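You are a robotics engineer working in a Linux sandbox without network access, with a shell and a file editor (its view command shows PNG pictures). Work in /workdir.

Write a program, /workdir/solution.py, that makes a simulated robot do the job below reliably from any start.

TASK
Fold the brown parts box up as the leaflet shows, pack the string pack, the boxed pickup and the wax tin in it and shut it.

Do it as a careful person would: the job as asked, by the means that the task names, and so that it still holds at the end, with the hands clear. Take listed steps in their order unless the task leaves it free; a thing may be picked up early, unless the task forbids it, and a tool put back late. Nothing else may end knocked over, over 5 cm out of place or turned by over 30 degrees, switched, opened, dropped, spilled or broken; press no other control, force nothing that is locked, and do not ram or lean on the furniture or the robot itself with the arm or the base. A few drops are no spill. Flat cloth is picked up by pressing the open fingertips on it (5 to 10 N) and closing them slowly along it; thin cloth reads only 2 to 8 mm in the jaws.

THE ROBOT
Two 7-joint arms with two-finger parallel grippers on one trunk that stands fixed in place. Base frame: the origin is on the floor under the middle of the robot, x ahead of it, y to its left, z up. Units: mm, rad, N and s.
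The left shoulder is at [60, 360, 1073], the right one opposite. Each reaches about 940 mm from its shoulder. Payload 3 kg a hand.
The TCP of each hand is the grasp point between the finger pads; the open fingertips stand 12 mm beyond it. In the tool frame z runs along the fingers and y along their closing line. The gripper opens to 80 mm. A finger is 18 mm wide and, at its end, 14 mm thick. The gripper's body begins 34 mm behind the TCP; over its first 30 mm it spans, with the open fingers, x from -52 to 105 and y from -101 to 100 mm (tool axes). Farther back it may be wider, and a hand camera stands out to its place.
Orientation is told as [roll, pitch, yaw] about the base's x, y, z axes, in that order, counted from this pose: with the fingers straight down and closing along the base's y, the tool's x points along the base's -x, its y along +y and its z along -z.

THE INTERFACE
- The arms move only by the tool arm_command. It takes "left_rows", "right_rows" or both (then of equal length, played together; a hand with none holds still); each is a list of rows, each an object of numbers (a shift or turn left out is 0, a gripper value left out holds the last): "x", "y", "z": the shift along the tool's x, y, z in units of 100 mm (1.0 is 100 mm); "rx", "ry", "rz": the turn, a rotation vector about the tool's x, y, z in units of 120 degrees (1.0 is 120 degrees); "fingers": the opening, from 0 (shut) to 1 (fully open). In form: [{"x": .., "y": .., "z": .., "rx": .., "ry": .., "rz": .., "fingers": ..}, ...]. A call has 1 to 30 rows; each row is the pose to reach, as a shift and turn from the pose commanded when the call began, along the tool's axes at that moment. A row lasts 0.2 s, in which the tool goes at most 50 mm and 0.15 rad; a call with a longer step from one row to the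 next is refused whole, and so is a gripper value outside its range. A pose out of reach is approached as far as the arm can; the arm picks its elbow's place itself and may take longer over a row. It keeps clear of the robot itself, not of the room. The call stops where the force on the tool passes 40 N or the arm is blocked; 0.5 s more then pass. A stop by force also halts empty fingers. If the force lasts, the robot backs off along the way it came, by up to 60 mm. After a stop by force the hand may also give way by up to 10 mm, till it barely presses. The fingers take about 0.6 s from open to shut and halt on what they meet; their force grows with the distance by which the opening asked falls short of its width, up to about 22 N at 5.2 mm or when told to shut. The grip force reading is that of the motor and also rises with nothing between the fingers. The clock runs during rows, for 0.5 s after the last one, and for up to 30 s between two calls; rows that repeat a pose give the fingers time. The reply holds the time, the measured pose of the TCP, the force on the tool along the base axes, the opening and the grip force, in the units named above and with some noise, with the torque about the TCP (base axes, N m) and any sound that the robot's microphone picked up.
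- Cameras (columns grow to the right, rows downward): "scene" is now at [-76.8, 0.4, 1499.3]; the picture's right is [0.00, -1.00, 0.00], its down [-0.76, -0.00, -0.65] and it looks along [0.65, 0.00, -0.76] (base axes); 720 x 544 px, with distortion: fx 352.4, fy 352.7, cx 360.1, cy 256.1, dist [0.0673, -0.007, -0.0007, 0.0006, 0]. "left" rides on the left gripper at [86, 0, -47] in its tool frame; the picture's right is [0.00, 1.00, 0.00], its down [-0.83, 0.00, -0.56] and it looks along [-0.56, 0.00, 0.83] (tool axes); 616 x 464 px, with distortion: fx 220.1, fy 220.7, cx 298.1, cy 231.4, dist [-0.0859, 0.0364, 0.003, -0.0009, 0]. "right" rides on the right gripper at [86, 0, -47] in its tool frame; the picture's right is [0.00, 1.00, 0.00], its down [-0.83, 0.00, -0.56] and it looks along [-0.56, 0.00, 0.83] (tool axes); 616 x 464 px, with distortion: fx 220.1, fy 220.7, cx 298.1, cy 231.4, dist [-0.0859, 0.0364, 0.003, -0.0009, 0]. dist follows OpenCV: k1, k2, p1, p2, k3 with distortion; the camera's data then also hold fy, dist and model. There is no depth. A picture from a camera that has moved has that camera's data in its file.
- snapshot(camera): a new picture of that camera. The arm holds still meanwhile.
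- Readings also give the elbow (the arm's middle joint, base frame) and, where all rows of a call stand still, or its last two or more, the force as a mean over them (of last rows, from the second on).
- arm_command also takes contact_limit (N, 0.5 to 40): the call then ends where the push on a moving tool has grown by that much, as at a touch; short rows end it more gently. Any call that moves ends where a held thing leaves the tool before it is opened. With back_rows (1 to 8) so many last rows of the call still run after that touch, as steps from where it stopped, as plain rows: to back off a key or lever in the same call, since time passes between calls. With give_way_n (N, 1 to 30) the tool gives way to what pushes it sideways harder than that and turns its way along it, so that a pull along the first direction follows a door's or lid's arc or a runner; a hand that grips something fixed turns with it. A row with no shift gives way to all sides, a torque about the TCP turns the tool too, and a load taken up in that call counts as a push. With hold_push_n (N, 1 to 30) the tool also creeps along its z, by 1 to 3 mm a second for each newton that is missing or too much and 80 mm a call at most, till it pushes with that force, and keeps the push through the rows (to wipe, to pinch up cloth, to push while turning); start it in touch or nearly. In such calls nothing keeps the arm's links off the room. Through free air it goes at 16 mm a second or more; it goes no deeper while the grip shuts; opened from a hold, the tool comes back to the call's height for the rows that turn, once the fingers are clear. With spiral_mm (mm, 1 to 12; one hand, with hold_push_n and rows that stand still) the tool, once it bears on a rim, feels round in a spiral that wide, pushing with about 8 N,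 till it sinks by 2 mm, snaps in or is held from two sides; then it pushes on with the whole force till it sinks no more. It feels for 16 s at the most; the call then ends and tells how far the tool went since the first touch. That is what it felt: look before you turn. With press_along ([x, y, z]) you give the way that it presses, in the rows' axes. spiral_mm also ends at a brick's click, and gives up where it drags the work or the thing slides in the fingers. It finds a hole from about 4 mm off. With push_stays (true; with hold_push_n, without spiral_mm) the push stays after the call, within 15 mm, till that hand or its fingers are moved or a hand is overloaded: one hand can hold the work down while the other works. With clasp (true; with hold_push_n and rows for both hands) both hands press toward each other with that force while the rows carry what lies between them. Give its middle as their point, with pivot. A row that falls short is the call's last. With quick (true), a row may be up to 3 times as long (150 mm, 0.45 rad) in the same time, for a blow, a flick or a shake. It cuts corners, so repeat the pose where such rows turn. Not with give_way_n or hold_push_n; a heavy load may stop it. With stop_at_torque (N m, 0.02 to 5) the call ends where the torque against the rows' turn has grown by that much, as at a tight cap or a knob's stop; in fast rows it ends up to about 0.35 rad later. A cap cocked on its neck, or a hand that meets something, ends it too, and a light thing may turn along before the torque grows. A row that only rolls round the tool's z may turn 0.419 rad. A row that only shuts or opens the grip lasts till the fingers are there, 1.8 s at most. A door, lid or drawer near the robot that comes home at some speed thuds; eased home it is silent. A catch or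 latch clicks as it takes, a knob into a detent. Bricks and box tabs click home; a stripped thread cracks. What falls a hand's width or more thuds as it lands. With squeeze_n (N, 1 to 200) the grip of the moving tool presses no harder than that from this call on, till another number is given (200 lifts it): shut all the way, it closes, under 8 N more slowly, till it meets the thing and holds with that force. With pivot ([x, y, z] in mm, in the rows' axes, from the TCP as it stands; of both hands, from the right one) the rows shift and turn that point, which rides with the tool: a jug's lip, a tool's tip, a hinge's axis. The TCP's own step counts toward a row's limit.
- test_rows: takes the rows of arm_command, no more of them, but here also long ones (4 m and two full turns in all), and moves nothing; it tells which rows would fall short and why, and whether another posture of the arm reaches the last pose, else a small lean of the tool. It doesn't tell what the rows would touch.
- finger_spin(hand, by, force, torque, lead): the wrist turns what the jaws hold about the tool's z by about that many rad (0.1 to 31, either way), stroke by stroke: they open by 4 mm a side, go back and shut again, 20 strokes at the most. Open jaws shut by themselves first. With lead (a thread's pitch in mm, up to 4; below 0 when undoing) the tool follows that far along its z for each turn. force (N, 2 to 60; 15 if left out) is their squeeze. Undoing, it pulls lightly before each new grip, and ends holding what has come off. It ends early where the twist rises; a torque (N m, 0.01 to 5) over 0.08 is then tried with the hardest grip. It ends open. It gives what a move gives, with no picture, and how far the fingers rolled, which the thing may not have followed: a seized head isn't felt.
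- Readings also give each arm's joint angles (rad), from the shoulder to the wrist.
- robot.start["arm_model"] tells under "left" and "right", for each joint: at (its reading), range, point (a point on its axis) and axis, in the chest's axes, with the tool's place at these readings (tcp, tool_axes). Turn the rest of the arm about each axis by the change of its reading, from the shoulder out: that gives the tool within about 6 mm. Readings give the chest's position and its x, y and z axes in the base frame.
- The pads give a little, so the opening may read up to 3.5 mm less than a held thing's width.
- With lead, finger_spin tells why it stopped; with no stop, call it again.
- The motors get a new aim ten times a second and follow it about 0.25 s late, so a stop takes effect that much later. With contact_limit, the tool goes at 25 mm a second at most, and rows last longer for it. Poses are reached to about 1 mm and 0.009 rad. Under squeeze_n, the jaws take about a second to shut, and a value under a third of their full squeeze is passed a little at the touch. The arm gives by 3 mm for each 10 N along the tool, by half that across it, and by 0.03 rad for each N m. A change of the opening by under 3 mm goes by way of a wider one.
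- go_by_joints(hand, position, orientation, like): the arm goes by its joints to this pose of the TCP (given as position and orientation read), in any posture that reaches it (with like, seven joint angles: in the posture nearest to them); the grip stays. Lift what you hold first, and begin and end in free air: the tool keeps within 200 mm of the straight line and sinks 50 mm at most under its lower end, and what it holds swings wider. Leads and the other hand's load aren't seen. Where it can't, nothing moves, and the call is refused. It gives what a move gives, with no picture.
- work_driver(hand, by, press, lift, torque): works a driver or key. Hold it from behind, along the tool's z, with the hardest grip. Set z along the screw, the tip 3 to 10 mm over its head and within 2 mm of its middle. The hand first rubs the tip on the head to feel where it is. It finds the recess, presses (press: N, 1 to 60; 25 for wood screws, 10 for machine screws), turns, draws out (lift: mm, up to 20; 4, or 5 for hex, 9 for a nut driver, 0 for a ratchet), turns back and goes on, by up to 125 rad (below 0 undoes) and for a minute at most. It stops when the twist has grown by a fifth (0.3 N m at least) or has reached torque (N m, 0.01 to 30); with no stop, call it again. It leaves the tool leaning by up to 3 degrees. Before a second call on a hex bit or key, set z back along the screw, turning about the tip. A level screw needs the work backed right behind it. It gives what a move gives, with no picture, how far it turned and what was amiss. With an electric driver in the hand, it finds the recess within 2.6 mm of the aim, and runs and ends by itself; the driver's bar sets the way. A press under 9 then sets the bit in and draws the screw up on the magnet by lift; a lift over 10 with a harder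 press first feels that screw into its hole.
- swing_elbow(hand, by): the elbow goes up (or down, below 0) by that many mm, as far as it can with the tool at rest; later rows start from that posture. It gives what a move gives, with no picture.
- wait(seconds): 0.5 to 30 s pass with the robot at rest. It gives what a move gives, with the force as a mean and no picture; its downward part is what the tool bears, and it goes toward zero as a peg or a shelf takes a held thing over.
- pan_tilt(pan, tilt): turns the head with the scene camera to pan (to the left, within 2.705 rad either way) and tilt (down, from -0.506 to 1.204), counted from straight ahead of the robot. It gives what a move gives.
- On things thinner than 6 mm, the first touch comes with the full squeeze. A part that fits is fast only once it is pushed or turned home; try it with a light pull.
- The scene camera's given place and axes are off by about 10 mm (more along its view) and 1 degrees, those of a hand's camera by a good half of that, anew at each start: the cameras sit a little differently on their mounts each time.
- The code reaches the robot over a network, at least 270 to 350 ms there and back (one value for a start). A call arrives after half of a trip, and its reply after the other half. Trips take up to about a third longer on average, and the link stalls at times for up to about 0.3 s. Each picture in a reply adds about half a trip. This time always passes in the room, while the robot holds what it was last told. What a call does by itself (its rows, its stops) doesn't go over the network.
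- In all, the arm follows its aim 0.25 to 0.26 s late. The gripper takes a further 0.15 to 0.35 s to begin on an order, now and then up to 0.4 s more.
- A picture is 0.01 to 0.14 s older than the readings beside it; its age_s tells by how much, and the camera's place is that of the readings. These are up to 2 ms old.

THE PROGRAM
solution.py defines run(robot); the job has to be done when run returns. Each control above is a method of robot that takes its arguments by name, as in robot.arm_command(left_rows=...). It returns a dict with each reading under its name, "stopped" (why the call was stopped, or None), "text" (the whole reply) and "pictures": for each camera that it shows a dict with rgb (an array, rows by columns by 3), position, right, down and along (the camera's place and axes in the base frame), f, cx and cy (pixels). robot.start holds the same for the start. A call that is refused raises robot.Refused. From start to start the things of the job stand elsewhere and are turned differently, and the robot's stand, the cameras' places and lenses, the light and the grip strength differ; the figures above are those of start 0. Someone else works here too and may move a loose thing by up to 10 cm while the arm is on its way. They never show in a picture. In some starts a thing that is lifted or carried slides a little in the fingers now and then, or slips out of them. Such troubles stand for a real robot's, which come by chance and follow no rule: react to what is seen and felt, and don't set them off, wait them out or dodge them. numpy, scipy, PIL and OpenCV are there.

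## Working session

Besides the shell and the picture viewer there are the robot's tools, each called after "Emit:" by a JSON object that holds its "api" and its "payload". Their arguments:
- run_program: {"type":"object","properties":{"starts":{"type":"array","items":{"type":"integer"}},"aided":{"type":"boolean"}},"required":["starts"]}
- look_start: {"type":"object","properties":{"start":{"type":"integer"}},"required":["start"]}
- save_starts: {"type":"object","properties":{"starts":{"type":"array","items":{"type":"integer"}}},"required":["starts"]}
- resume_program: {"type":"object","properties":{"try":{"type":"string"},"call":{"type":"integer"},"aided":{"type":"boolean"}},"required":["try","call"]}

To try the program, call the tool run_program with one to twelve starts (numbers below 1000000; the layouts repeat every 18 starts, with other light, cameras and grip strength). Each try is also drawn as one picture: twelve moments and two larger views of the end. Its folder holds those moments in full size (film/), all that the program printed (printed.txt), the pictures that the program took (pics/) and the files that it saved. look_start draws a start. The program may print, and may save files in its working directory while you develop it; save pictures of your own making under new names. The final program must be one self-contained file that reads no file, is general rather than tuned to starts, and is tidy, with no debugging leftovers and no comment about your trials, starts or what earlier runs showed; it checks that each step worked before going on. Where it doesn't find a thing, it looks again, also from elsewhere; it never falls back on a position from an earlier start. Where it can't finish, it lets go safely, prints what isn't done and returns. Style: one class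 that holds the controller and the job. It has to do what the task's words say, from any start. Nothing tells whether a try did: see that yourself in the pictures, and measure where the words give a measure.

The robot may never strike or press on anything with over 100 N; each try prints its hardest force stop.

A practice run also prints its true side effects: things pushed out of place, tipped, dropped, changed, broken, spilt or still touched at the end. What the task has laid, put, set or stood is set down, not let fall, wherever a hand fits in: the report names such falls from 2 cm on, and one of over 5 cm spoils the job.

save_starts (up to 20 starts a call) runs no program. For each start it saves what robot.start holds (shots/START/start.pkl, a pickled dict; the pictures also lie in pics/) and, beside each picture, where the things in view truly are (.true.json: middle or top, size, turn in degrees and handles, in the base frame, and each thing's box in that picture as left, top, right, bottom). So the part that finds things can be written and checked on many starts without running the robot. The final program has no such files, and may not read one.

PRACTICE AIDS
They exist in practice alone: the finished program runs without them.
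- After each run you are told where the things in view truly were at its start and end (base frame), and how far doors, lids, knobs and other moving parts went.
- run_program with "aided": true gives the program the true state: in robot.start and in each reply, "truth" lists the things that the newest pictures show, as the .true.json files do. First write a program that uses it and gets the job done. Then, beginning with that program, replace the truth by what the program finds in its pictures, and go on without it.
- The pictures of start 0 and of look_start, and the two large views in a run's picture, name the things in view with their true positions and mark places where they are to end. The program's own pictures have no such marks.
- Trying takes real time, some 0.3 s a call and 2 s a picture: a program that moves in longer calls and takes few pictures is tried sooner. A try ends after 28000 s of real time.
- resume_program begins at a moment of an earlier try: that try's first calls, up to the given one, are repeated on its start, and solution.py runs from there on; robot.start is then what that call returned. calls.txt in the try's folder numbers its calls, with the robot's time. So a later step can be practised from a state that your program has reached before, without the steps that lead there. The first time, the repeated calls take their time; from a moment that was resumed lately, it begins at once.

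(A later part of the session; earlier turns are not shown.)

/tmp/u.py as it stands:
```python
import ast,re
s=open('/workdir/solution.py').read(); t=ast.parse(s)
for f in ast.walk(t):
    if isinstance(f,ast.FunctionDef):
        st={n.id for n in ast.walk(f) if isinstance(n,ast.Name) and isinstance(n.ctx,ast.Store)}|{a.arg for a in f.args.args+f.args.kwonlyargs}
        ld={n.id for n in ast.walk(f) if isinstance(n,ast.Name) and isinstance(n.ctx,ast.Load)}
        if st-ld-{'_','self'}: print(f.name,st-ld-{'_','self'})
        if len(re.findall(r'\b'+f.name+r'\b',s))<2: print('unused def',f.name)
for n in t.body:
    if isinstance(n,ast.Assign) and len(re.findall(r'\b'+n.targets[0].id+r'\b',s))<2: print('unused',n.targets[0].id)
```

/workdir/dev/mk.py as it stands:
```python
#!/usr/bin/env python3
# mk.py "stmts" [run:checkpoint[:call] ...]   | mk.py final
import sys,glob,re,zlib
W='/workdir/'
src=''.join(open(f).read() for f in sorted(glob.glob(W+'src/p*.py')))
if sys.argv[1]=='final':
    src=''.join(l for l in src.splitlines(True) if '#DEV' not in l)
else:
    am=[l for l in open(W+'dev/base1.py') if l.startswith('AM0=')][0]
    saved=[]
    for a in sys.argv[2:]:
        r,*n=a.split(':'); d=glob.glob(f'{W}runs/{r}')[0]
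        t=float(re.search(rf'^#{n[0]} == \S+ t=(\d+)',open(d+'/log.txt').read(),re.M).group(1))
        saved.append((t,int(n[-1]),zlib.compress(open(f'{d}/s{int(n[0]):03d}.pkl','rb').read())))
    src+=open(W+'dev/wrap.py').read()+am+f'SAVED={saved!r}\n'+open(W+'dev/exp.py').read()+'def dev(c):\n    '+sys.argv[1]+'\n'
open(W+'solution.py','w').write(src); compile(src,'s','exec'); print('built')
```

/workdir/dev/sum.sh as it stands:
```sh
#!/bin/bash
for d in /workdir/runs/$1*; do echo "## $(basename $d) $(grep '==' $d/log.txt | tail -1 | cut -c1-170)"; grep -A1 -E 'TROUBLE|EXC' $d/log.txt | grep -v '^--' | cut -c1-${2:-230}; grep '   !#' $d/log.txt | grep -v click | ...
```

```bash
cd /workdir; cp -r src dev/src079; dev/sum.sh 079 200 3 | grep -v '^##'; grep -A22 '== pack_wax' runs/079_start3011/log.txt | cut -c1-200; echo; grep -A16 '== pack_wax' runs/079_start3007/log.txt | cut -c1-200
```

```text
   !#286 stopped in row 2 (right hand): the held thing left the tool; the commanded pose is now the measured one
   !#287 stopped in row 4 (right hand): the held thing left the tool; the commanded pose is now the measured one
   !#302 stopped in row 4 (right hand): the held thing left the tool; the commanded pose is now the measured one
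TROUBLE RuntimeError('the flap does not go in') ['shut:1672', 'tuck_flap:1666']
#614 at L[3 44 53] F[-2 5 13] g77 R[-0 -145 65] F[1 -0 -0] g0 box[1.6 1.6]y-0.7 Ns=89 Fs=89 NBe=90 FBe=90 F=89 T=90 I=89 B=89 Lid=74 Nw=91 Fw=91 Fl=95 
   !#294 stopped in row 5 (right hand): the held thing left the tool; the commanded pose is now the measured one
   !#295 stopped in row 5 (right hand): the held thing left the tool; the commanded pose is now the measured one
   !#313 stopped in row 4 (right hand): the held thing left the tool; the commanded pose is now the measured one
   !#307 stopped in row 3 (right hand): the held thing left the tool; the commanded pose is now the measured one
   !#312 stopped in row 4 (right hand): the held thing left the tool; the commanded pose is now the measured one
   !#299 stopped in row 2 (right hand): the held thing left the tool; the commanded pose is now the measured one
TROUBLE RuntimeError('the boxed pickup slipped out of the fingers') ['pack_boxed_pickup:1565', 'pack:1554', 'fetch:1508', 'put_in:1435', 'carry:1383', 'check_held:1365']
#530 at L[31 15 69] F[-0 1 0] g0 R[-210 -398 196] F[1 0 1] g0 box[0.5 -0.2]y-0.2 Ns=89 Fs=89 NBe=93 FBe=92 F=89 T=90 I=89 B=34 Lid=-1 Nw=92 Fw=92 
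   !#529 stopped in row 11 (left hand): the held thing left the tool; the commanded pose is now the measured one
#580 == pack_wax_tin t=1180 real=889 J=0.32l4 l5:0.2/0.70 r5:-0.6/0.50 box[1.6 0.2]y-0.4 Ns=89 Fs=89 NFe=90 NBe=91 FBe=89 T=90 B=32 Lid=-1 Nw=91 Fw=92 Fl=52 
#585 look l q=1.00 B:28/32 Lid:3/-1 Fl:51/52 box[1.0 0.3]y0.1 
#598 under L[0 256 65] F[-0 -0 0] g0 R[-0 -84 40] F[1 -1 0] g0 box[1.0 0.3]y0.1 
#599 swung L[0 52 72] F[-1 1 2] g77 R[-0 -84 40] F[-1 0 0] g0 box[0.7 -1.7]y0.1 B=90 Lid=39 
#602 look r q=0.99  box[1.4 0.0]y-0.2 Lid=61 
#602 slid [1.5 4.7 0. ] box[1.4 0.0]y-0.2 
#604 look r q=0.97  box[1.3 -0.3]y-0.1 Lid=64 
#604 slid [1.4 5.3 0. ] box[1.3 -0.3]y-0.1 
#607 ready L[2 46 57] F[-1 1 1] g76 R[1 -118 85] F[-0 -0 0] g0 box[1.3 -0.3]y-0.1 
#608 tucked L[2 46 57] F[0 2 2] g76 R[2 -69 60] F[-1 -3 -0] g0 box[1.3 -0.3]y-0.1 Fl=99 
#609 past L[2 45 53] F[1 1 1] g76 R[2 -69 60] F[-0 -2 0] g0 box[1.3 -0.3]y-0.1 B=88 Lid=72 
#610 on face L[2 44 53] F[-0 1 0] g76 R[1 -67 69] F[-1 -2 1] g0 box[1.4 0.7]y-0.1 NBe=89 B=86 Lid=76 Fl=90 
#611 both L[2 45 53] F[-3 5 8] g77 R[1 -68 59] F[-0 -6 6] g0 box[0.6 1.8]y-0.1 
#612 entered L[3 44 54] F[-5 6 15] g77 R[1 -68 58] F[1 -7 4] g0 box[0.6 1.8]y-0.1 B=88 Lid=74 Fl=94 
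#613 eased L[3 44 53] F[-3 4 13] g77 R[1 -74 55] F[1 -0 0] g0 box[1.6 1.6]y-0.7 
#614 left it L[3 44 53] F[-2 5 13] g77 R[-0 -145 65] F[1 -0 -0] g0 box[1.6 1.6]y-0.7 
TROUBLE RuntimeError('the flap does not go in') ['shut:1672', 'tuck_flap:1666']
#614 at L[3 44 53] F[-2 5 13] g77 R[-0 -145 65] F[1 -0 -0] g0 box[1.6 1.6]y-0.7 Ns=89 Fs=89 NBe=90 FBe=90 F=89 T=90 I=89 B=89 Lid=74 Nw=91 Fw=91 Fl=95 
#632 look l q=0.97 B:51/50 Lid:41/42 Fl:57/56 box[0.8 1.1]y-0.4 B=50 Lid=42 Fl=56 
#642 under L[-1 145 51] F[-0 0 0] g76 R[0 -84 42] F[-0 1 -0] g0 box[0.8 1.1]y-0.4 
#643 swung L[1 50 73] F[0 2 -0] g76 R[-0 -84 42] F[-0 -1 0] g0 box[-0.0 -3.8]y-0.4 B=85 Lid=48 
#646 look r q=0.95  box[1.2 -0.2]y-0.5 Lid=68 
#646 slid [0.6 5.8 0. ] box[1.2 -0.2]y-0.5 

#610 == pack_wax_tin t=1316 real=977 J=0.32r4 l5:0.1/0.71 r5:-0.4/0.69 box[-0.1 0.1]y0.1 Ns=89 Fs=89 NFe=90 NBe=91 FBe=87 F=89 T=90 B=32 Lid=-1 Nw=93 Fw=91 Fl=48 
#614 look l q=0.99 B:28/32 Lid:3/-1 Fl:47/48 box[-1.3 0.3]y0.5 
#626 under L[0 256 64] F[1 -0 0] g0 R[0 -84 42] F[-0 -0 0] g0 box[-1.3 0.3]y0.5 
#627 swung L[0 49 73] F[0 1 2] g76 R[-0 -83 42] F[0 -1 0] g0 box[-0.8 -2.8]y-0.1 FBe=90 B=90 Lid=40 
#630 look r q=0.99  box[-0.4 -1.1]y0.0 Lid=61 
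#630 slid [1.9 6.4 0. ] box[-0.4 -1.1]y0.0 
#632 look r q=0.93  box[-0.6 -1.0]y0.1 Lid=63 
#632 slid [ 1.7  6.6 -0. ] box[-0.6 -1.0]y0.1 
#635 ready L[2 46 56] F[-1 1 1] g75 R[1 -118 87] F[0 -0 1] g0 box[-0.6 -1.0]y0.1 
#636 tucked L[2 46 56] F[-1 3 2] g76 R[-1 -67 61] F[1 -1 0] g0 box[-0.6 -1.0]y-0.5 Fl=103 
#637 past L[3 45 54] F[0 2 6] g76 R[-1 -67 60] F[-1 -3 -2] g0 box[-0.6 -1.0]y-0.5 Lid=67 Fl=107 
#638 on face L[2 45 52] F[-1 3 3] g76 R[0 -66 71] F[0 -3 -0] g0 box[-0.6 -1.0]y-0.5 B=88 Lid=71 Fl=103 
#639 both L[1 44 48] F[0 3 2] g76 R[1 -66 57] F[0 -2 -0] g0 box[-0.3 1.0]y-0.5 NBe=89 B=86 Lid=80 Fl=97 
#640 entered L[1 44 46] F[0 3 3] g76 R[1 -66 56] F[-0 -3 0] g0 box[-0.2 2.0]y-1.1 Lid=83 Fl=93 
#641 eased L[1 44 46] F[0 0 2] g76 R[0 -72 56] F[0 -0 -1] g0 box[-0.2 2.0]y-1.1 
#642 left it L[1 44 46] F[-1 2 2] g75 R[1 -143 64] F[0 -0 1] g0 box[-0.2 2.0]y-1.1 
#644 pressed L[2 41 46] F[-0 1 2] g76 box[-0.2 2.0]y-1.1 B=88 Lid=94 
```

View /workdir/runs/079_start3019/film.png

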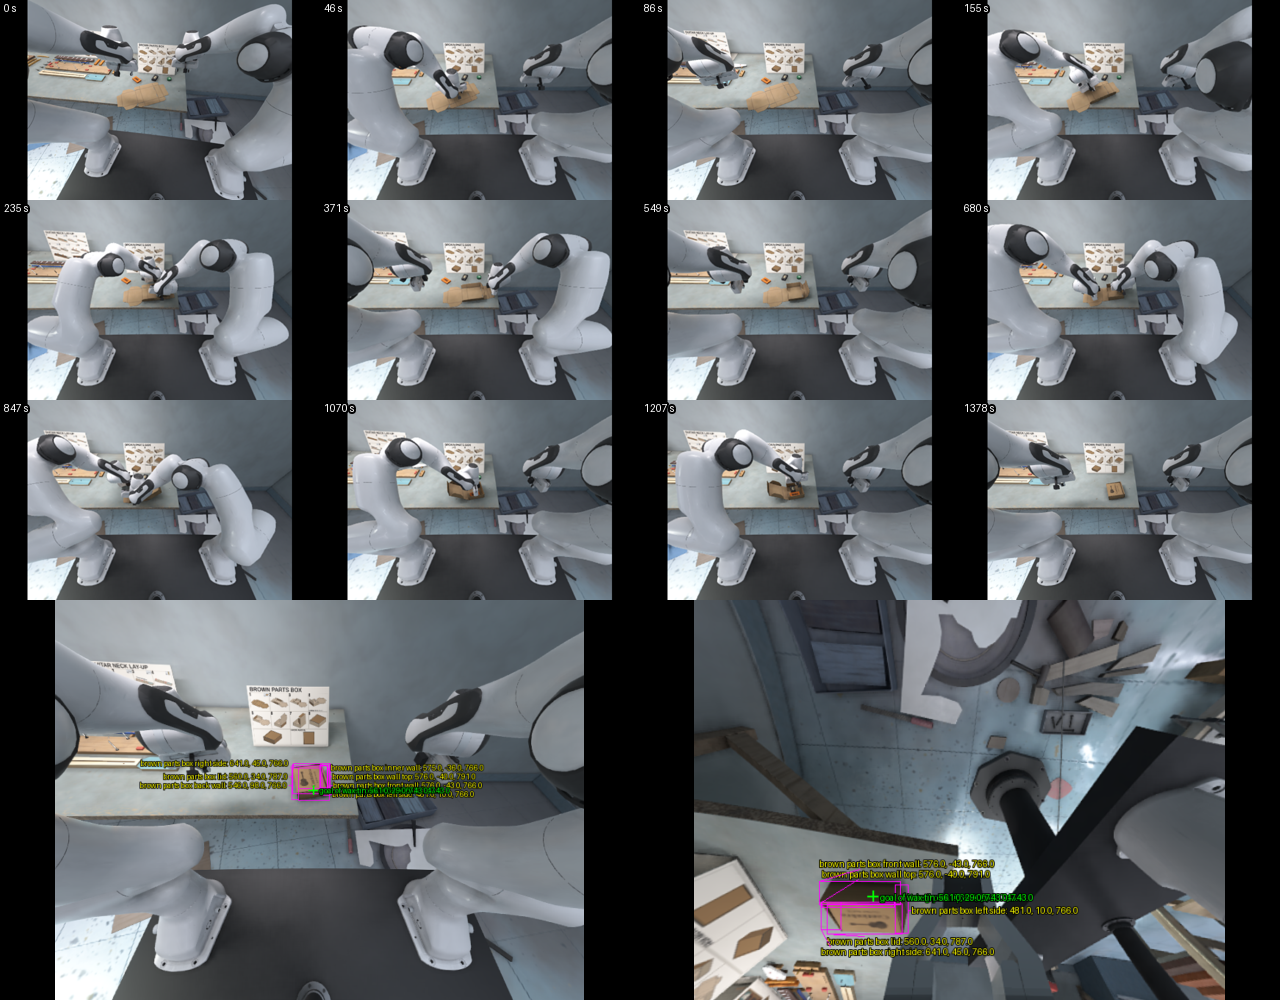

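```bash
cd /workdir && dev/mk.py final && python3 /tmp/u.py; awk 'length>120' solution.py; grep -n -i -E "dev|self\.log|truth|open\(|share\b.*self\.share|self\.share" solution.py; wc -l solution.py; cp solution.py dev/fallback_080.py
```

```text
built
unused def __init__
1705 solution.py
```

Emit:
{"api": "run_program", "payload": {"starts": [4014,4016,4017,4020,4021,4022,4023,4026,4027,4028,4029,4031]}}

```text
start 4014: the program ran to its end; ended at 1241 s after 610 calls; force stops 0; side effects: none; picture: runs/080_start4014/film.png
truly, at the start (base frame, mm): brown parts box middle [541.0, -18.0, 741.0], turned -22.0 degrees; string pack middle [767.0, 162.0, 748.0], turned 90.0 degrees; brown parts box inside top [542.0, -16.0, 743.0], turned -22.0 degrees; boxed pickup middle [743.0, -154.0, 750.0], turned 36.0 degrees; wax tin middle [755.0, 13.0, 749.0], turned 170.0 degrees; brown parts box lid flap middle [646.0, 235.0, 741.0], turned to 0.0 degrees (shut 90.0, open 0.0); brown parts box inner wall middle [483.0, -158.0, 741.0], turned to 0.0 degrees (shut 90.0, open 0.0); brown parts box lid middle [613.0, 156.0, 741.0], turned to -0.0 degrees (shut 90.0, open 0.0); brown parts box wall top middle [494.0, -132.0, 741.0], turned to -0.0 degrees (shut 90.0, open 0.0); brown parts box left lid wing middle [526.0, 195.0, 741.0], turned to 0.0 degrees (shut 90.0, open 0.0); brown parts box front wall middle [505.0, -107.0, 741.0], turned to -0.0 degrees (shut 90.0, open 0.0); brown parts box right front ear middle [602.0, -148.0, 741.0], turned to -0.0 degrees (shut 90.0, open 0.0); brown parts box right lid wing middle [702.0, 122.0, 741.0], turned to 0.0 degrees (shut 90.0, open 0.0); brown parts box left front ear middle [406.0, -67.0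, 741.0], turned to -0.0 degrees (shut 90.0, open 0.0); brown parts box back wall middle [578.0, 71.0, 741.0], turned to -0.0 degrees (shut 90.0, open 0.0); brown parts box left back ear middle [480.0, 111.0, 741.0], turned to 0.0 degrees (shut 90.0, open 0.0)
truly, at the end (base frame, mm): brown parts box inside top [536.0, 25.0, 743.0], turned 7.0 degrees; brown parts box back wall middle [528.0, 95.0, 766.0], turned to 88.3 degrees (shut 90.0, open 0.0); brown parts box wall top middle [544.0, -45.0, 791.0], turned to 89.5 degrees (shut 90.0, open 0.0); brown parts box front wall middle [544.0, -48.0, 766.0], turned to 89.4 degrees (shut 90.0, open 0.0); pin block middle [768.0, 565.0, 749.0], turned -90.0 degrees; brown parts box lid middle [535.0, 30.0, 787.0], turned to 94.3 degrees (shut 90.0, open 0.0); brown parts box inner wall middle [543.0, -41.0, 766.0], turned to 90.1 degrees (shut 90.0, open 0.0); brown parts box left lid wing middle [459.0, 19.0, 769.0], turned to 89.3 degrees (shut 90.0, open 0.0); brown parts box left side middle [455.0, 14.0, 766.0], turned to 89.6 degrees (shut 90.0, open 0.0); brown parts box right side middle [617.0, 33.0, 766.0], turned to 89.6 degrees (shut 90.0, open 0.0)
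truly, parts that move: brown parts box lid flap turns from 90 (shut) to 0 (open) degrees: 0 at the start, 0 to 105.3 on the way, 85 at the end; brown parts box inner wall turns from 90 (shut) to 0 (open) degrees: 0 at the start, 0 to 125.1 on the way, 90.1 at the end; brown parts box lid turns from 90 (shut) to 0 (open) degrees: -0 at the start, -0.7 to 94.3 on the way, 94.3 at the end; brown parts box wall top turns from 90 (shut) to 0 (open) degrees: -0 at the start, -0.2 to 91.4 on the way, 89.5 at the end; brown parts box left lid wing turns from 90 (shut) to 0 (open) degrees: 0 at the start, 0 to 162.6 on the way, 89.3 at the end; brown parts box front wall turns from 90 (shut) to 0 (open) degrees: -0 at the start, -0.2 to 93.1 on the way, 89.4 at the end; brown parts box right front ear turns from 90 (shut) to 0 (open) degrees: -0 at the start, -10.6 to 143.2 on the way, 89.6 at the end; brown parts box right lid wing turns from 90 (shut) to 0 (open) degrees: 0 at the start, 0 to 166.8 on the way, 91.6 at the end
The box is folded, packed and shut.

start 4016: the program ran to its end; ended at 1251 s after 620 calls; force stops 0; side effects: none; picture: runs/080_start4016/film.png
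truly, at the start (base frame, mm): brown parts box middle [503.0, -6.0, 741.0], turned 36.0 degrees; string pack middle [687.0, 217.0, 748.0], turned 100.0 degrees; brown parts box inside top [502.0, -4.0, 743.0], turned 36.0 degrees; boxed pickup middle [724.0, 99.0, 750.0], turned -169.0 degrees; wax tin middle [724.0, -10.0, 749.0], turned 163.0 degrees; brown parts box right lid wing middle [470.0, 205.0, 741.0], turned to 0.0 degrees (shut 90.0, open 0.0); brown parts box inner wall middle [592.0, -129.0, 741.0], turned to -0.0 degrees (shut 90.0, open 0.0); brown parts box right back ear middle [533.0, 134.0, 741.0], turned to 0.0 degrees (shut 90.0, open 0.0); brown parts box wall top middle [576.0, -107.0, 741.0], turned to -0.0 degrees (shut 90.0, open 0.0); brown parts box left front ear middle [474.0, -147.0, 741.0], turned to -0.0 degrees (shut 90.0, open 0.0); brown parts box front wall middle [559.0, -84.0, 741.0], turned to -0.0 degrees (shut 90.0, open 0.0); brown parts box right side middle [589.0, 56.0, 741.0], turned to -0.0 degrees (shut 90.0, open 0.0); brown parts box lid middle [394.0, 146.0, 741.0], turned to -0.0 degrees (shut 90.0, open 0.0); brown parts box back wall middle [447.0, 73.0, 741.0], turned to -0.0 degrees (shut 90.0, open 0.0); brown parts box lid flap middle [344.0, 217.0, 741.0], turned to 0.0 degrees (shut 90.0, open 0.0); brown parts box right front ear middle [646.0, -23.0, 741.0], turned to -0.0 degrees (shut 90.0, open 0.0)
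truly, at the end (base frame, mm): brown parts box inside top [506.0, 27.0, 743.0], turned 7.0 degrees; brown parts box back wall middle [498.0, 98.0, 766.0], turned to 87.7 degrees (shut 90.0, open 0.0); brown parts box wall top middle [514.0, -42.0, 791.0], turned to 89.9 degrees (shut 90.0, open 0.0); brown parts box front wall middle [515.0, -46.0, 766.0], turned to 89.4 degrees (shut 90.0, open 0.0); brown parts box lid middle [506.0, 33.0, 788.0], turned to 94.8 degrees (shut 90.0, open 0.0); brown parts box inner wall middle [514.0, -39.0, 766.0], turned to 89.3 degrees (shut 90.0, open 0.0); pin block middle [768.0, 565.0, 749.0], turned -90.0 degrees; brown parts box left lid wing middle [430.0, 22.0, 769.0], turned to 90.3 degrees (shut 90.0, open 0.0); brown parts box left side middle [425.0, 16.0, 766.0], turned to 89.6 degrees (shut 90.0, open 0.0); brown parts box right side middle [588.0, 35.0, 766.0], turned to 89.6 degrees (shut 90.0, open 0.0)
truly, parts that move: brown parts box right lid wing turns from 90 (shut) to 0 (open) degrees: 0 at the start, 0 to 166.5 on the way, 91.3 at the end; brown parts box inner wall turns from 90 (shut) to 0 (open) degrees: -0 at the start, -0 to 122.8 on the way, 89.3 at the end; brown parts box right back ear turns from 90 (shut) to 0 (open) degrees: 0 at the start, -11.3 to 163.2 on the way, 89.4 at the end; brown parts box wall top turns from 90 (shut) to 0 (open) degrees: -0 at the start, -0.2 to 91.4 on the way, 89.9 at the end; brown parts box left front ear turns from 90 (shut) to 0 (open) degrees: -0 at the start, -11.4 to 144.2 on the way, 89.6 at the end; brown parts box front wall turns from 90 (shut) to 0 (open) degrees: -0 at the start, -0.2 to 91.8 on the way, 89.4 at the end; brown parts box right side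 turns from 90 (shut) to 0 (open) degrees: -0 at the start, -0 to 140.2 on the way, 89.6 at the end; brown parts box lid turns from 90 (shut) to 0 (open) degrees: -0 at the start, -0.6 to 94.8 on the way, 94.8 at the end
The box is folded, packed and shut.

start 4017: the program ran to its end; ended at 1272 s after 617 calls; force stops 0; side effects: none; picture: runs/080_start4017/film.png
truly, at the start (base frame, mm): brown parts box middle [488.0, -1.0, 741.0], turned -3.0 degrees; string pack middle [741.0, 135.0, 748.0], turned 98.0 degrees; brown parts box inside top [488.0, 1.0, 743.0], turned -3.0 degrees; boxed pickup middle [748.0, 2.0, 750.0], turned 65.0 degrees; wax tin middle [707.0, -123.0, 749.0], turned -172.0 degrees; brown parts box lid middle [496.0, 186.0, 741.0], turned to -0.0 degrees (shut 90.0, open 0.0); brown parts box right lid wing middle [592.0, 185.0, 741.0], turned to 0.0 degrees (shut 90.0, open 0.0); brown parts box lid flap middle [500.0, 272.0, 741.0], turned to 0.0 degrees (shut 90.0, open 0.0); brown parts box back wall middle [492.0, 95.0, 741.0], turned to -0.0 degrees (shut 90.0, open 0.0); brown parts box inner wall middle [481.0, -153.0, 741.0], turned to 0.0 degrees (shut 90.0, open 0.0); brown parts box right back ear middle [598.0, 90.0, 741.0], turned to 0.0 degrees (shut 90.0, open 0.0); brown parts box left lid wing middle [401.0, 193.0, 741.0], turned to 0.0 degrees (shut 90.0, open 0.0); brown parts box right front ear middle [589.0, -103.0, 741.0], turned to -0.0 degrees (shut 90.0, open 0.0); brown parts box wall top middle [482.0, -125.0, 741.0], turned to -0.0 degrees (shut 90.0, open 0.0); brown parts box left back ear middle [386.0, 99.0, 741.0], turned to 0.0 degrees (shut 90.0, open 0.0); brown parts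 box front wall middle [483.0, -97.0, 741.0], turned to -0.0 degrees (shut 90.0, open 0.0)
truly, at the end (base frame, mm): brown parts box inside top [530.0, 24.0, 743.0], turned 7.0 degrees; brown parts box back wall middle [521.0, 95.0, 766.0], turned to 87.6 degrees (shut 90.0, open 0.0); pin block middle [768.0, 465.0, 749.0], turned -90.0 degrees; brown parts box wall top middle [539.0, -45.0, 791.0], turned to 89.8 degrees (shut 90.0, open 0.0); brown parts box front wall middle [539.0, -49.0, 766.0], turned to 89.4 degrees (shut 90.0, open 0.0); brown parts box lid middle [529.0, 30.0, 787.0], turned to 95.0 degrees (shut 90.0, open 0.0); brown parts box inner wall middle [538.0, -42.0, 766.0], turned to 89.4 degrees (shut 90.0, open 0.0); brown parts box left lid wing middle [453.0, 18.0, 769.0], turned to 89.6 degrees (shut 90.0, open 0.0); brown parts box left side middle [449.0, 12.0, 766.0], turned to 89.7 degrees (shut 90.0, open 0.0); brown parts box right side middle [611.0, 33.0, 766.0], turned to 89.7 degrees (shut 90.0, open 0.0)
truly, parts that move: brown parts box lid turns from 90 (shut) to 0 (open) degrees: -0 at the start, -0.7 to 95 on the way, 95 at the end; brown parts box right lid wing turns from 90 (shut) to 0 (open) degrees: 0 at the start, 0 to 164 on the way, 90 at the end; brown parts box lid flap turns from 90 (shut) to 0 (open) degrees: 0 at the start, 0 to 105.3 on the way, 84.6 at the end; brown parts box back wall turns from 90 (shut) to 0 (open) degrees: -0 at the start, -1 to 90.6 on the way, 87.6 at the end; brown parts box inner wall turns from 90 (shut) to 0 (open) degrees: 0 at the start, 0 to 122.7 on the way, 89.4 at the end; brown parts box right back ear turns from 90 (shut) to 0 (open) degrees: 0 at the start, -11.7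 to 167.9 on the way, 89.5 at the end; brown parts box left lid wing turns from 90 (shut) to 0 (open) degrees: 0 at the start, 0 to 163.8 on the way, 89.6 at the end; brown parts box right front ear turns from 90 (shut) to 0 (open) degrees: -0 at the start, -11.8 to 143 on the way, 89.6 at the end
The box is folded, packed and shut.

start 4020: the program ran to its end; ended at 1316 s after 621 calls; force stops 0; side effects: none; picture: runs/080_start4020/film.png
truly, at the start (base frame, mm): brown parts box middle [476.0, -234.0, 741.0], turned 1.0 degrees; string pack middle [661.0, 96.0, 748.0], turned -91.0 degrees; brown parts box inside top [476.0, -232.0, 743.0], turned 1.0 degrees; boxed pickup middle [728.0, -88.0, 750.0], turned -92.0 degrees; wax tin middle [722.0, -277.0, 749.0], turned 73.0 degrees; brown parts box wall top middle [478.0, -358.0, 741.0], turned to -0.0 degrees (shut 90.0, open 0.0); brown parts box front wall middle [477.0, -330.0, 741.0], turned to -0.0 degrees (shut 90.0, open 0.0); brown parts box inner wall middle [478.0, -385.0, 741.0], turned to -0.0 degrees (shut 90.0, open 0.0); brown parts box right front ear middle [583.0, -329.0, 741.0], turned to -0.0 degrees (shut 90.0, open 0.0); brown parts box left front ear middle [371.0, -333.0, 741.0], turned to -0.0 degrees (shut 90.0, open 0.0); brown parts box lid flap middle [471.0, 40.0, 741.0], turned to 0.0 degrees (shut 90.0, open 0.0); brown parts box right side middle [582.0, -232.0, 741.0], turned to -0.0 degrees (shut 90.0, open 0.0); brown parts box left side middle [370.0, -235.0, 741.0], turned to -0.0 degrees (shut 90.0, open 0.0); brown parts box lid middle [473.0, -46.0, 741.0], turned to -0.0 degrees (shut 90.0, open 0.0); brown parts box right lid wing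 middle [568.0, -42.0, 741.0], turned to 0.0 degrees (shut 90.0, open 0.0); brown parts box left lid wing middle [377.0, -45.0, 741.0], turned to 0.0 degrees (shut 90.0, open 0.0)
truly, at the end (base frame, mm): brown parts box inside top [478.0, 22.0, 743.0], turned 6.0 degrees; pin block middle [718.0, 415.0, 749.0], turned -90.0 degrees; brown parts box back wall middle [470.0, 92.0, 766.0], turned to 87.5 degrees (shut 90.0, open 0.0); brown parts box wall top middle [486.0, -48.0, 791.0], turned to 89.8 degrees (shut 90.0, open 0.0); brown parts box front wall middle [486.0, -51.0, 766.0], turned to 89.4 degrees (shut 90.0, open 0.0); brown parts box inner wall middle [485.0, -44.0, 766.0], turned to 89.3 degrees (shut 90.0, open 0.0); brown parts box lid middle [477.0, 27.0, 788.0], turned to 94.2 degrees (shut 90.0, open 0.0); brown parts box left lid wing middle [401.0, 16.0, 770.0], turned to 89.9 degrees (shut 90.0, open 0.0); brown parts box right side middle [559.0, 29.0, 766.0], turned to 89.5 degrees (shut 90.0, open 0.0); brown parts box left side middle [397.0, 11.0, 766.0], turned to 89.5 degrees (shut 90.0, open 0.0)
truly, parts that move: brown parts box wall top turns from 90 (shut) to 0 (open) degrees: -0 at the start, -0.2 to 91.5 on the way, 89.8 at the end; brown parts box front wall turns from 90 (shut) to 0 (open) degrees: -0 at the start, -0.3 to 91.2 on the way, 89.4 at the end; brown parts box inner wall turns from 90 (shut) to 0 (open) degrees: -0 at the start, -0 to 124.4 on the way, 89.3 at the end; brown parts box right front ear turns from 90 (shut) to 0 (open) degrees: -0 at the start, -9.2 to 142 on the way, 89.6 at the end; brown parts box left front ear turns from 90 (shut) to 0 (open) degrees: -0 at the start, -8.4 to 144 on the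 way, 89.6 at the end; brown parts box lid flap turns from 90 (shut) to 0 (open) degrees: 0 at the start, 0 to 104.5 on the way, 85.5 at the end; brown parts box right side turns from 90 (shut) to 0 (open) degrees: -0 at the start, -0 to 139.2 on the way, 89.5 at the end; brown parts box left side turns from 90 (shut) to 0 (open) degrees: -0 at the start, -0 to 138.8 on the way, 89.5 at the end
The box is folded, packed and shut.

start 4021: the program ran to its end; ended at 1360 s after 631 calls; force stops 0; side effects: none; picture: runs/080_start4021/film.png
truly, at the start (base frame, mm): brown parts box middle [432.0, 135.0, 741.0], turned 16.0 degrees; string pack middle [568.0, -157.0, 748.0], turned -13.0 degrees; brown parts box inside top [432.0, 136.0, 743.0], turned 16.0 degrees; boxed pickup middle [619.0, 281.0, 750.0], turned 109.0 degrees; wax tin middle [601.0, -40.0, 749.0], turned -105.0 degrees; brown parts box right lid wing middle [472.0, 344.0, 741.0], turned to 0.0 degrees (shut 90.0, open 0.0); brown parts box lid middle [381.0, 315.0, 741.0], turned to 0.0 degrees (shut 90.0, open 0.0); brown parts box right back ear middle [508.0, 256.0, 741.0], turned to 0.0 degrees (shut 90.0, open 0.0); brown parts box back wall middle [406.0, 227.0, 741.0], turned to -0.0 degrees (shut 90.0, open 0.0); brown parts box lid flap middle [357.0, 398.0, 741.0], turned to 0.0 degrees (shut 90.0, open 0.0); brown parts box left lid wing middle [288.0, 291.0, 741.0], turned to 0.0 degrees (shut 90.0, open 0.0); brown parts box right side middle [534.0, 164.0, 741.0], turned to -0.0 degrees (shut 90.0, open 0.0); brown parts box left back ear middle [304.0, 197.0, 741.0], turned to 0.0 degrees (shut 90.0, open 0.0); brown parts box right front ear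 middle [561.0, 70.0, 741.0], turned to -0.0 degrees (shut 90.0, open 0.0); brown parts box inner wall middle [474.0, -11.0, 741.0], turned to 0.0 degrees (shut 90.0, open 0.0); brown parts box wall top middle [466.0, 15.0, 741.0], turned to -0.0 degrees (shut 90.0, open 0.0)
truly, at the end (base frame, mm): brown parts box inside top [443.0, 27.0, 743.0], turned 3.0 degrees; brown parts box back wall middle [439.0, 98.0, 766.0], turned to 87.5 degrees (shut 90.0, open 0.0); pin block middle [718.0, 565.0, 749.0], turned -90.0 degrees; brown parts box wall top middle [447.0, -43.0, 791.0], turned to 90.3 degrees (shut 90.0, open 0.0); brown parts box front wall middle [447.0, -46.0, 766.0], turned to 89.4 degrees (shut 90.0, open 0.0); brown parts box lid middle [442.0, 33.0, 788.0], turned to 94.3 degrees (shut 90.0, open 0.0); brown parts box inner wall middle [446.0, -39.0, 766.0], turned to 88.9 degrees (shut 90.0, open 0.0); brown parts box right side middle [524.0, 30.0, 766.0], turned to 89.6 degrees (shut 90.0, open 0.0); brown parts box left lid wing middle [366.0, 26.0, 770.0], turned to 91.3 degrees (shut 90.0, open 0.0); brown parts box left side middle [361.0, 21.0, 766.0], turned to 89.6 degrees (shut 90.0, open 0.0)
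truly, parts that move: brown parts box right lid wing turns from 90 (shut) to 0 (open) degrees: 0 at the start, 0 to 164.1 on the way, 90.3 at the end; brown parts box lid turns from 90 (shut) to 0 (open) degrees: 0 at the start, -0.6 to 94.3 on the way, 94.3 at the end; brown parts box right back ear turns from 90 (shut) to 0 (open) degrees: 0 at the start, -8.6 to 167.3 on the way, 89.5 at the end; brown parts box back wall turns from 90 (shut) to 0 (open) degrees: -0 at the start, -0.9 to 90.6 on the way, 87.5 at the end; brown parts box lid flap turns from 90 (shut) to 0 (open) degrees: 0 at the start, 0 to 105.5 on the way, 85.4 at the end; brown parts box left lid wing turns from 90 (shut) to 0 (open) degrees: 0 at the start, -0.1 to 166.6 on the way, 91.3 at the end; brown parts box right side turns from 90 (shut) to 0 (open) degrees: -0 at the start, -0 to 138.9 on the way, 89.6 at the end; brown parts box left back ear turns from 90 (shut) to 0 (open) degrees: 0 at the start, -9 to 167.7 on the way, 89.5 at the end
The box is folded, packed and shut.

start 4022: the program ran to its end; ended at 1326 s after 646 calls; force stops 0; side effects: none; picture: runs/080_start4022/film.png
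truly, at the start (base frame, mm): brown parts box middle [594.0, -37.0, 741.0], turned 31.0 degrees; string pack middle [744.0, 372.0, 748.0], turned -164.0 degrees; brown parts box inside top [593.0, -36.0, 743.0], turned 31.0 degrees; boxed pickup middle [761.0, 181.0, 750.0], turned -155.0 degrees; wax tin middle [788.0, 8.0, 749.0], turned 168.0 degrees; brown parts box left front ear middle [553.0, -175.0, 741.0], turned to -0.0 degrees (shut 90.0, open 0.0); brown parts box left side middle [503.0, -91.0, 741.0], turned to -0.0 degrees (shut 90.0, open 0.0); brown parts box lid flap middle [455.0, 198.0, 741.0], turned to 0.0 degrees (shut 90.0, open 0.0); brown parts box front wall middle [643.0, -120.0, 741.0], turned to -0.0 degrees (shut 90.0, open 0.0); brown parts box wall top middle [658.0, -144.0, 741.0], turned to -0.0 degrees (shut 90.0, open 0.0); brown parts box left back ear middle [454.0, -9.0, 741.0], turned to 0.0 degrees (shut 90.0, open 0.0); brown parts box right lid wing middle [579.0, 175.0, 741.0], turned to 0.0 degrees (shut 90.0, open 0.0); brown parts box inner wall middle [672.0, -168.0, 741.0], turned to -0.0 degrees (shut 90.0, open 0.0); brown parts box lid middle [499.0, 124.0, 741.0], turned to -0.0 degrees (shut 90.0, open 0.0); brown parts box back wall middle [545.0, 46.0, 741.0], turned to -0.0 degrees (shut 90.0, open 0.0); brown parts box right back ear middle [637.0, 99.0, 741.0], turned to 0.0 degrees (shut 90.0, open 0.0)
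truly, at the end (base frame, mm): brown parts box middle [558.0, 29.0, 741.0], turned 6.0 degrees; brown parts box inside top [558.0, 31.0, 743.0], turned 6.0 degrees; brown parts box back wall middle [550.0, 102.0, 766.0], turned to 87.5 degrees (shut 90.0, open 0.0); brown parts box wall top middle [565.0, -39.0, 791.0], turned to 89.8 degrees (shut 90.0, open 0.0); brown parts box lid middle [557.0, 36.0, 789.0], turned to 93.7 degrees (shut 90.0, open 0.0); brown parts box left lid wing middle [481.0, 26.0, 771.0], turned to 90.3 degrees (shut 90.0, open 0.0); brown parts box front wall middle [565.0, -42.0, 766.0], turned to 89.4 degrees (shut 90.0, open 0.0); brown parts box left side middle [476.0, 21.0, 766.0], turned to 89.4 degrees (shut 90.0, open 0.0); brown parts box inner wall middle [564.0, -35.0, 766.0], turned to 89.4 degrees (shut 90.0, open 0.0); brown parts box right side middle [639.0, 38.0, 766.0], turned to 89.4 degrees (shut 90.0, open 0.0)
truly, parts that move: brown parts box left front ear turns from 90 (shut) to 0 (open) degrees: -0 at the start, -7.5 to 145.3 on the way, 89.6 at the end; brown parts box left side turns from 90 (shut) to 0 (open) degrees: -0 at the start, -0 to 138.3 on the way, 89.4 at the end; brown parts box lid flap turns from 90 (shut) to 0 (open) degrees: 0 at the start, 0 to 105 on the way, 86 at the end; brown parts box front wall turns from 90 (shut) to 0 (open) degrees: -0 at the start, -0.2 to 93.5 on the way, 89.4 at the end; brown parts box wall top turns from 90 (shut) to 0 (open) degrees: -0 at the start, -0.2 to 91.2 on the way, 89.8 at the end; brown parts box left back ear turns from 90 (shut) to 0 (open) degrees: 0 at the start, -7.5 to 167.1 on the way, 89.5 at the end; brown parts box right lid wing turns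 from 90 (shut) to 0 (open) degrees: 0 at the start, 0 to 165.6 on the way, 90.8 at the end; brown parts box inner wall turns from 90 (shut) to 0 (open) degrees: -0 at the start, -0 to 124.7 on the way, 89.4 at the end
pack string pack: the string pack slipped out of the fingers
The box is folded, packed and shut.

start 4023: the program ran to its end; ended at 1344 s after 647 calls; force stops 0; side effects: none; picture: runs/080_start4023/film.png
truly, at the start (base frame, mm): brown parts box middle [648.0, -4.0, 741.0], turned -6.0 degrees; string pack middle [860.0, 61.0, 748.0], turned -9.0 degrees; brown parts box inside top [648.0, -3.0, 743.0], turned -6.0 degrees; boxed pickup middle [864.0, -64.0, 750.0], turned -66.0 degrees; wax tin middle [747.0, -253.0, 749.0], turned -30.0 degrees; brown parts box left back ear middle [553.0, 103.0, 741.0], turned to 0.0 degrees (shut 90.0, open 0.0); brown parts box left lid wing middle [574.0, 195.0, 741.0], turned to 0.0 degrees (shut 90.0, open 0.0); brown parts box left side middle [542.0, 8.0, 741.0], turned to -0.0 degrees (shut 90.0, open 0.0); brown parts box lid middle [669.0, 182.0, 741.0], turned to -0.0 degrees (shut 90.0, open 0.0); brown parts box back wall middle [659.0, 91.0, 741.0], turned to -0.0 degrees (shut 90.0, open 0.0); brown parts box lid flap middle [679.0, 268.0, 741.0], turned to 0.0 degrees (shut 90.0, open 0.0); brown parts box left front ear middle [532.0, -89.0, 741.0], turned to -0.0 degrees (shut 90.0, open 0.0); brown parts box inner wall middle [631.0, -155.0, 741.0], turned to 0.0 degrees (shut 90.0, open 0.0); brown parts box wall top middle [634.0, -128.0, 741.0], turned to -0.0 degrees (shut 90.0, open 0.0); brown parts box front wall middle [637.0, -100.0, 741.0],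 turned to -0.0 degrees (shut 90.0, open 0.0); brown parts box right lid wing middle [764.0, 174.0, 741.0], turned to 0.0 degrees (shut 90.0, open 0.0)
truly, at the end (base frame, mm): brown parts box inside top [603.0, 18.0, 743.0], turned 6.0 degrees; brown parts box back wall middle [596.0, 88.0, 766.0], turned to 87.6 degrees (shut 90.0, open 0.0); brown parts box wall top middle [610.0, -52.0, 791.0], turned to 89.6 degrees (shut 90.0, open 0.0); brown parts box front wall middle [610.0, -55.0, 766.0], turned to 89.4 degrees (shut 90.0, open 0.0); brown parts box inner wall middle [609.0, -48.0, 766.0], turned to 89.5 degrees (shut 90.0, open 0.0); brown parts box left lid wing middle [526.0, 13.0, 769.0], turned to 90.9 degrees (shut 90.0, open 0.0); brown parts box lid middle [602.0, 23.0, 788.0], turned to 94.7 degrees (shut 90.0, open 0.0); brown parts box left side middle [522.0, 8.0, 766.0], turned to 89.6 degrees (shut 90.0, open 0.0)
truly, parts that move: brown parts box left back ear turns from 90 (shut) to 0 (open) degrees: 0 at the start, -8.5 to 167.6 on the way, 89.5 at the end; brown parts box left lid wing turns from 90 (shut) to 0 (open) degrees: 0 at the start, 0 to 166 on the way, 90.9 at the end; brown parts box left side turns from 90 (shut) to 0 (open) degrees: -0 at the start, -0 to 138.8 on the way, 89.6 at the end; brown parts box lid turns from 90 (shut) to 0 (open) degrees: -0 at the start, -0.8 to 94.7 on the way, 94.7 at the end; brown parts box back wall turns from 90 (shut) to 0 (open) degrees: -0 at the start, -1 to 90.6 on the way, 87.6 at the end; brown parts box lid flap turns from 90 (shut) to 0 (open) degrees: 0 at the start, 0 to 101.4 on the way, 85 at the end; brown parts box left front ear turns from 90 (shut) to 0 (open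) degrees: -0 at the start, -8.5 to 142.8 on the way, 89.6 at the end; brown parts box inner wall turns from 90 (shut) to 0 (open) degrees: 0 at the start, 0 to 123.9 on the way, 89.5 at the end
The box is folded, packed and shut.

start 4026: the program ran to its end; ended at 1304 s after 618 calls; force stops 0; side effects: none; picture: runs/080_start4026/film.png
truly, at the start (base frame, mm): brown parts box middle [538.0, 61.0, 741.0], turned 18.0 degrees; string pack middle [739.0, 272.0, 748.0], turned -172.0 degrees; brown parts box inside top [537.0, 62.0, 743.0], turned 18.0 degrees; boxed pickup middle [784.0, 135.0, 750.0], turned -157.0 degrees; wax tin middle [765.0, -78.0, 749.0], turned -171.0 degrees; brown parts box inner wall middle [583.0, -84.0, 741.0], turned to 0.0 degrees (shut 90.0, open 0.0); brown parts box wall top middle [575.0, -58.0, 741.0], turned to -0.0 degrees (shut 90.0, open 0.0); brown parts box front wall middle [567.0, -31.0, 741.0], turned to -0.0 degrees (shut 90.0, open 0.0); brown parts box left front ear middle [466.0, -64.0, 741.0], turned to -0.0 degrees (shut 90.0, open 0.0); brown parts box lid flap middle [455.0, 322.0, 741.0], turned to 0.0 degrees (shut 90.0, open 0.0); brown parts box right lid wing middle [571.0, 271.0, 741.0], turned to 0.0 degrees (shut 90.0, open 0.0); brown parts box right front ear middle [668.0, 0.0, 741.0], turned to -0.0 degrees (shut 90.0, open 0.0); brown parts box left side middle [436.0, 29.0, 741.0], turned to -0.0 degrees (shut 90.0, open 0.0); brown parts box lid middle [481.0, 239.0, 741.0], turned to 0.0 degrees (shut 90.0, open 0.0); brown parts box right side middle [639.0, 93.0, 741.0], turned to -0.0 degrees (shut 90.0, open 0.0); brown parts box right back ear middle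 [610.0, 184.0, 741.0], turned to 0.0 degrees (shut 90.0, open 0.0)
truly, at the end (base frame, mm): brown parts box inside top [548.0, 22.0, 743.0], turned 8.0 degrees; brown parts box back wall middle [538.0, 93.0, 766.0], turned to 87.6 degrees (shut 90.0, open 0.0); brown parts box wall top middle [557.0, -47.0, 791.0], turned to 89.6 degrees (shut 90.0, open 0.0); brown parts box front wall middle [557.0, -51.0, 766.0], turned to 89.4 degrees (shut 90.0, open 0.0); brown parts box inner wall middle [556.0, -44.0, 766.0], turned to 89.6 degrees (shut 90.0, open 0.0); brown parts box lid middle [547.0, 28.0, 787.0], turned to 95.0 degrees (shut 90.0, open 0.0); brown parts box left lid wing middle [471.0, 15.0, 769.0], turned to 90.6 degrees (shut 90.0, open 0.0); brown parts box left side middle [467.0, 10.0, 766.0], turned to 89.7 degrees (shut 90.0, open 0.0)
truly, parts that move: brown parts box inner wall turns from 90 (shut) to 0 (open) degrees: 0 at the start, 0 to 125 on the way, 89.6 at the end; brown parts box wall top turns from 90 (shut) to 0 (open) degrees: -0 at the start, -0.2 to 91.3 on the way, 89.6 at the end; brown parts box front wall turns from 90 (shut) to 0 (open) degrees: -0 at the start, -0.2 to 92.6 on the way, 89.4 at the end; brown parts box left front ear turns from 90 (shut) to 0 (open) degrees: -0 at the start, -8.7 to 143 on the way, 89.6 at the end; brown parts box lid flap turns from 90 (shut) to 0 (open) degrees: 0 at the start, 0 to 100.5 on the way, 84.6 at the end; brown parts box right lid wing turns from 90 (shut) to 0 (open) degrees: 0 at the start, 0 to 165.1 on the way, 90.7 at the end; brown parts box right front ear turns from 90 (shut) to 0 (open) degrees: -0 at the start, -8 to 142.2 on the way, 89.6 at the end; brown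 parts box left side turns from 90 (shut) to 0 (open) degrees: -0 at the start, -0 to 138.9 on the way, 89.7 at the end
The box is folded, packed and shut.

start 4027: the program ran to its end; ended at 1372 s after 640 calls; force stops 1, the hardest at 40 N; side effects: none; picture: runs/080_start4027/film.png
truly, at the start (base frame, mm): brown parts box middle [543.0, 172.0, 741.0], turned 26.0 degrees; string pack middle [714.0, 338.0, 748.0], turned -127.0 degrees; brown parts box inside top [542.0, 174.0, 743.0], turned 26.0 degrees; boxed pickup middle [763.0, 147.0, 750.0], turned 163.0 degrees; wax tin middle [766.0, -9.0, 749.0], turned 51.0 degrees; brown parts box lid middle [461.0, 341.0, 741.0], turned to -0.0 degrees (shut 90.0, open 0.0); brown parts box left front ear middle [490.0, 38.0, 741.0], turned to -0.0 degrees (shut 90.0, open 0.0); brown parts box right lid wing middle [546.0, 385.0, 741.0], turned to 0.0 degrees (shut 90.0, open 0.0); brown parts box lid flap middle [423.0, 419.0, 741.0], turned to 0.0 degrees (shut 90.0, open 0.0); brown parts box back wall middle [501.0, 259.0, 741.0], turned to -0.0 degrees (shut 90.0, open 0.0); brown parts box left lid wing middle [374.0, 302.0, 741.0], turned to 0.0 degrees (shut 90.0, open 0.0); brown parts box right back ear middle [596.0, 305.0, 741.0], turned to 0.0 degrees (shut 90.0, open 0.0); brown parts box inner wall middle [609.0, 36.0, 741.0], turned to -0.0 degrees (shut 90.0, open 0.0); brown parts box wall top middle [597.0, 61.0, 741.0], turned to -0.0 degrees (shut 90.0, open 0.0); brown parts box front wall middle [585.0, 86.0, 741.0], turned to -0.0 degrees (shut 90.0, open 0.0); brown parts box left side middle [447.0, 126.0, 741.0], turned to -0.0 degrees (shut 90.0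, open 0.0)
truly, at the end (base frame, mm): brown parts box inside top [561.0, 26.0, 743.0], turned 11.0 degrees; brown parts box back wall middle [548.0, 96.0, 766.0], turned to 88.2 degrees (shut 90.0, open 0.0); brown parts box wall top middle [575.0, -43.0, 791.0], turned to 89.7 degrees (shut 90.0, open 0.0); brown parts box lid middle [561.0, 31.0, 787.0], turned to 94.7 degrees (shut 90.0, open 0.0); brown parts box front wall middle [575.0, -46.0, 766.0], turned to 89.4 degrees (shut 90.0, open 0.0); brown parts box inner wall middle [574.0, -39.0, 766.0], turned to 89.4 degrees (shut 90.0, open 0.0); brown parts box left lid wing middle [486.0, 15.0, 769.0], turned to 91.8 degrees (shut 90.0, open 0.0); brown parts box left side middle [482.0, 9.0, 766.0], turned to 89.7 degrees (shut 90.0, open 0.0); brown parts box right side middle [642.0, 40.0, 766.0], turned to 89.7 degrees (shut 90.0, open 0.0)
truly, parts that move: brown parts box lid turns from 90 (shut) to 0 (open) degrees: -0 at the start, -0.8 to 94.7 on the way, 94.7 at the end; brown parts box left front ear turns from 90 (shut) to 0 (open) degrees: -0 at the start, -8.8 to 143.9 on the way, 89.6 at the end; brown parts box right lid wing turns from 90 (shut) to 0 (open) degrees: 0 at the start, 0 to 167.7 on the way, 92.6 at the end; brown parts box lid flap turns from 90 (shut) to 0 (open) degrees: 0 at the start, 0 to 108.8 on the way, 85.1 at the end; brown parts box back wall turns from 90 (shut) to 0 (open) degrees: -0 at the start, -0.8 to 90.6 on the way, 88.2 at the end; brown parts box left lid wing turns from 90 (shut) to 0 (open) degrees: 0 at the start, 0 to 166.1 on the way, 91.8 at the end; brown parts box right back ear turns from 90 (shut) to 0 (open) degrees: 0 at the start,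 -9.4 to 166.3 on the way, 89.5 at the end; brown parts box inner wall turns from 90 (shut) to 0 (open) degrees: -0 at the start, -0 to 124.9 on the way, 89.4 at the end
fold near side: stopped in row 7 (left hand): the force on the tool passed its limit at 40 N (the readings are from after the stop); the commanded pose is now the measured one
The box is folded, packed and shut.

start 4028: the program ran to its end; ended at 1244 s after 605 calls; force stops 0; side effects: none; picture: runs/080_start4028/film.png
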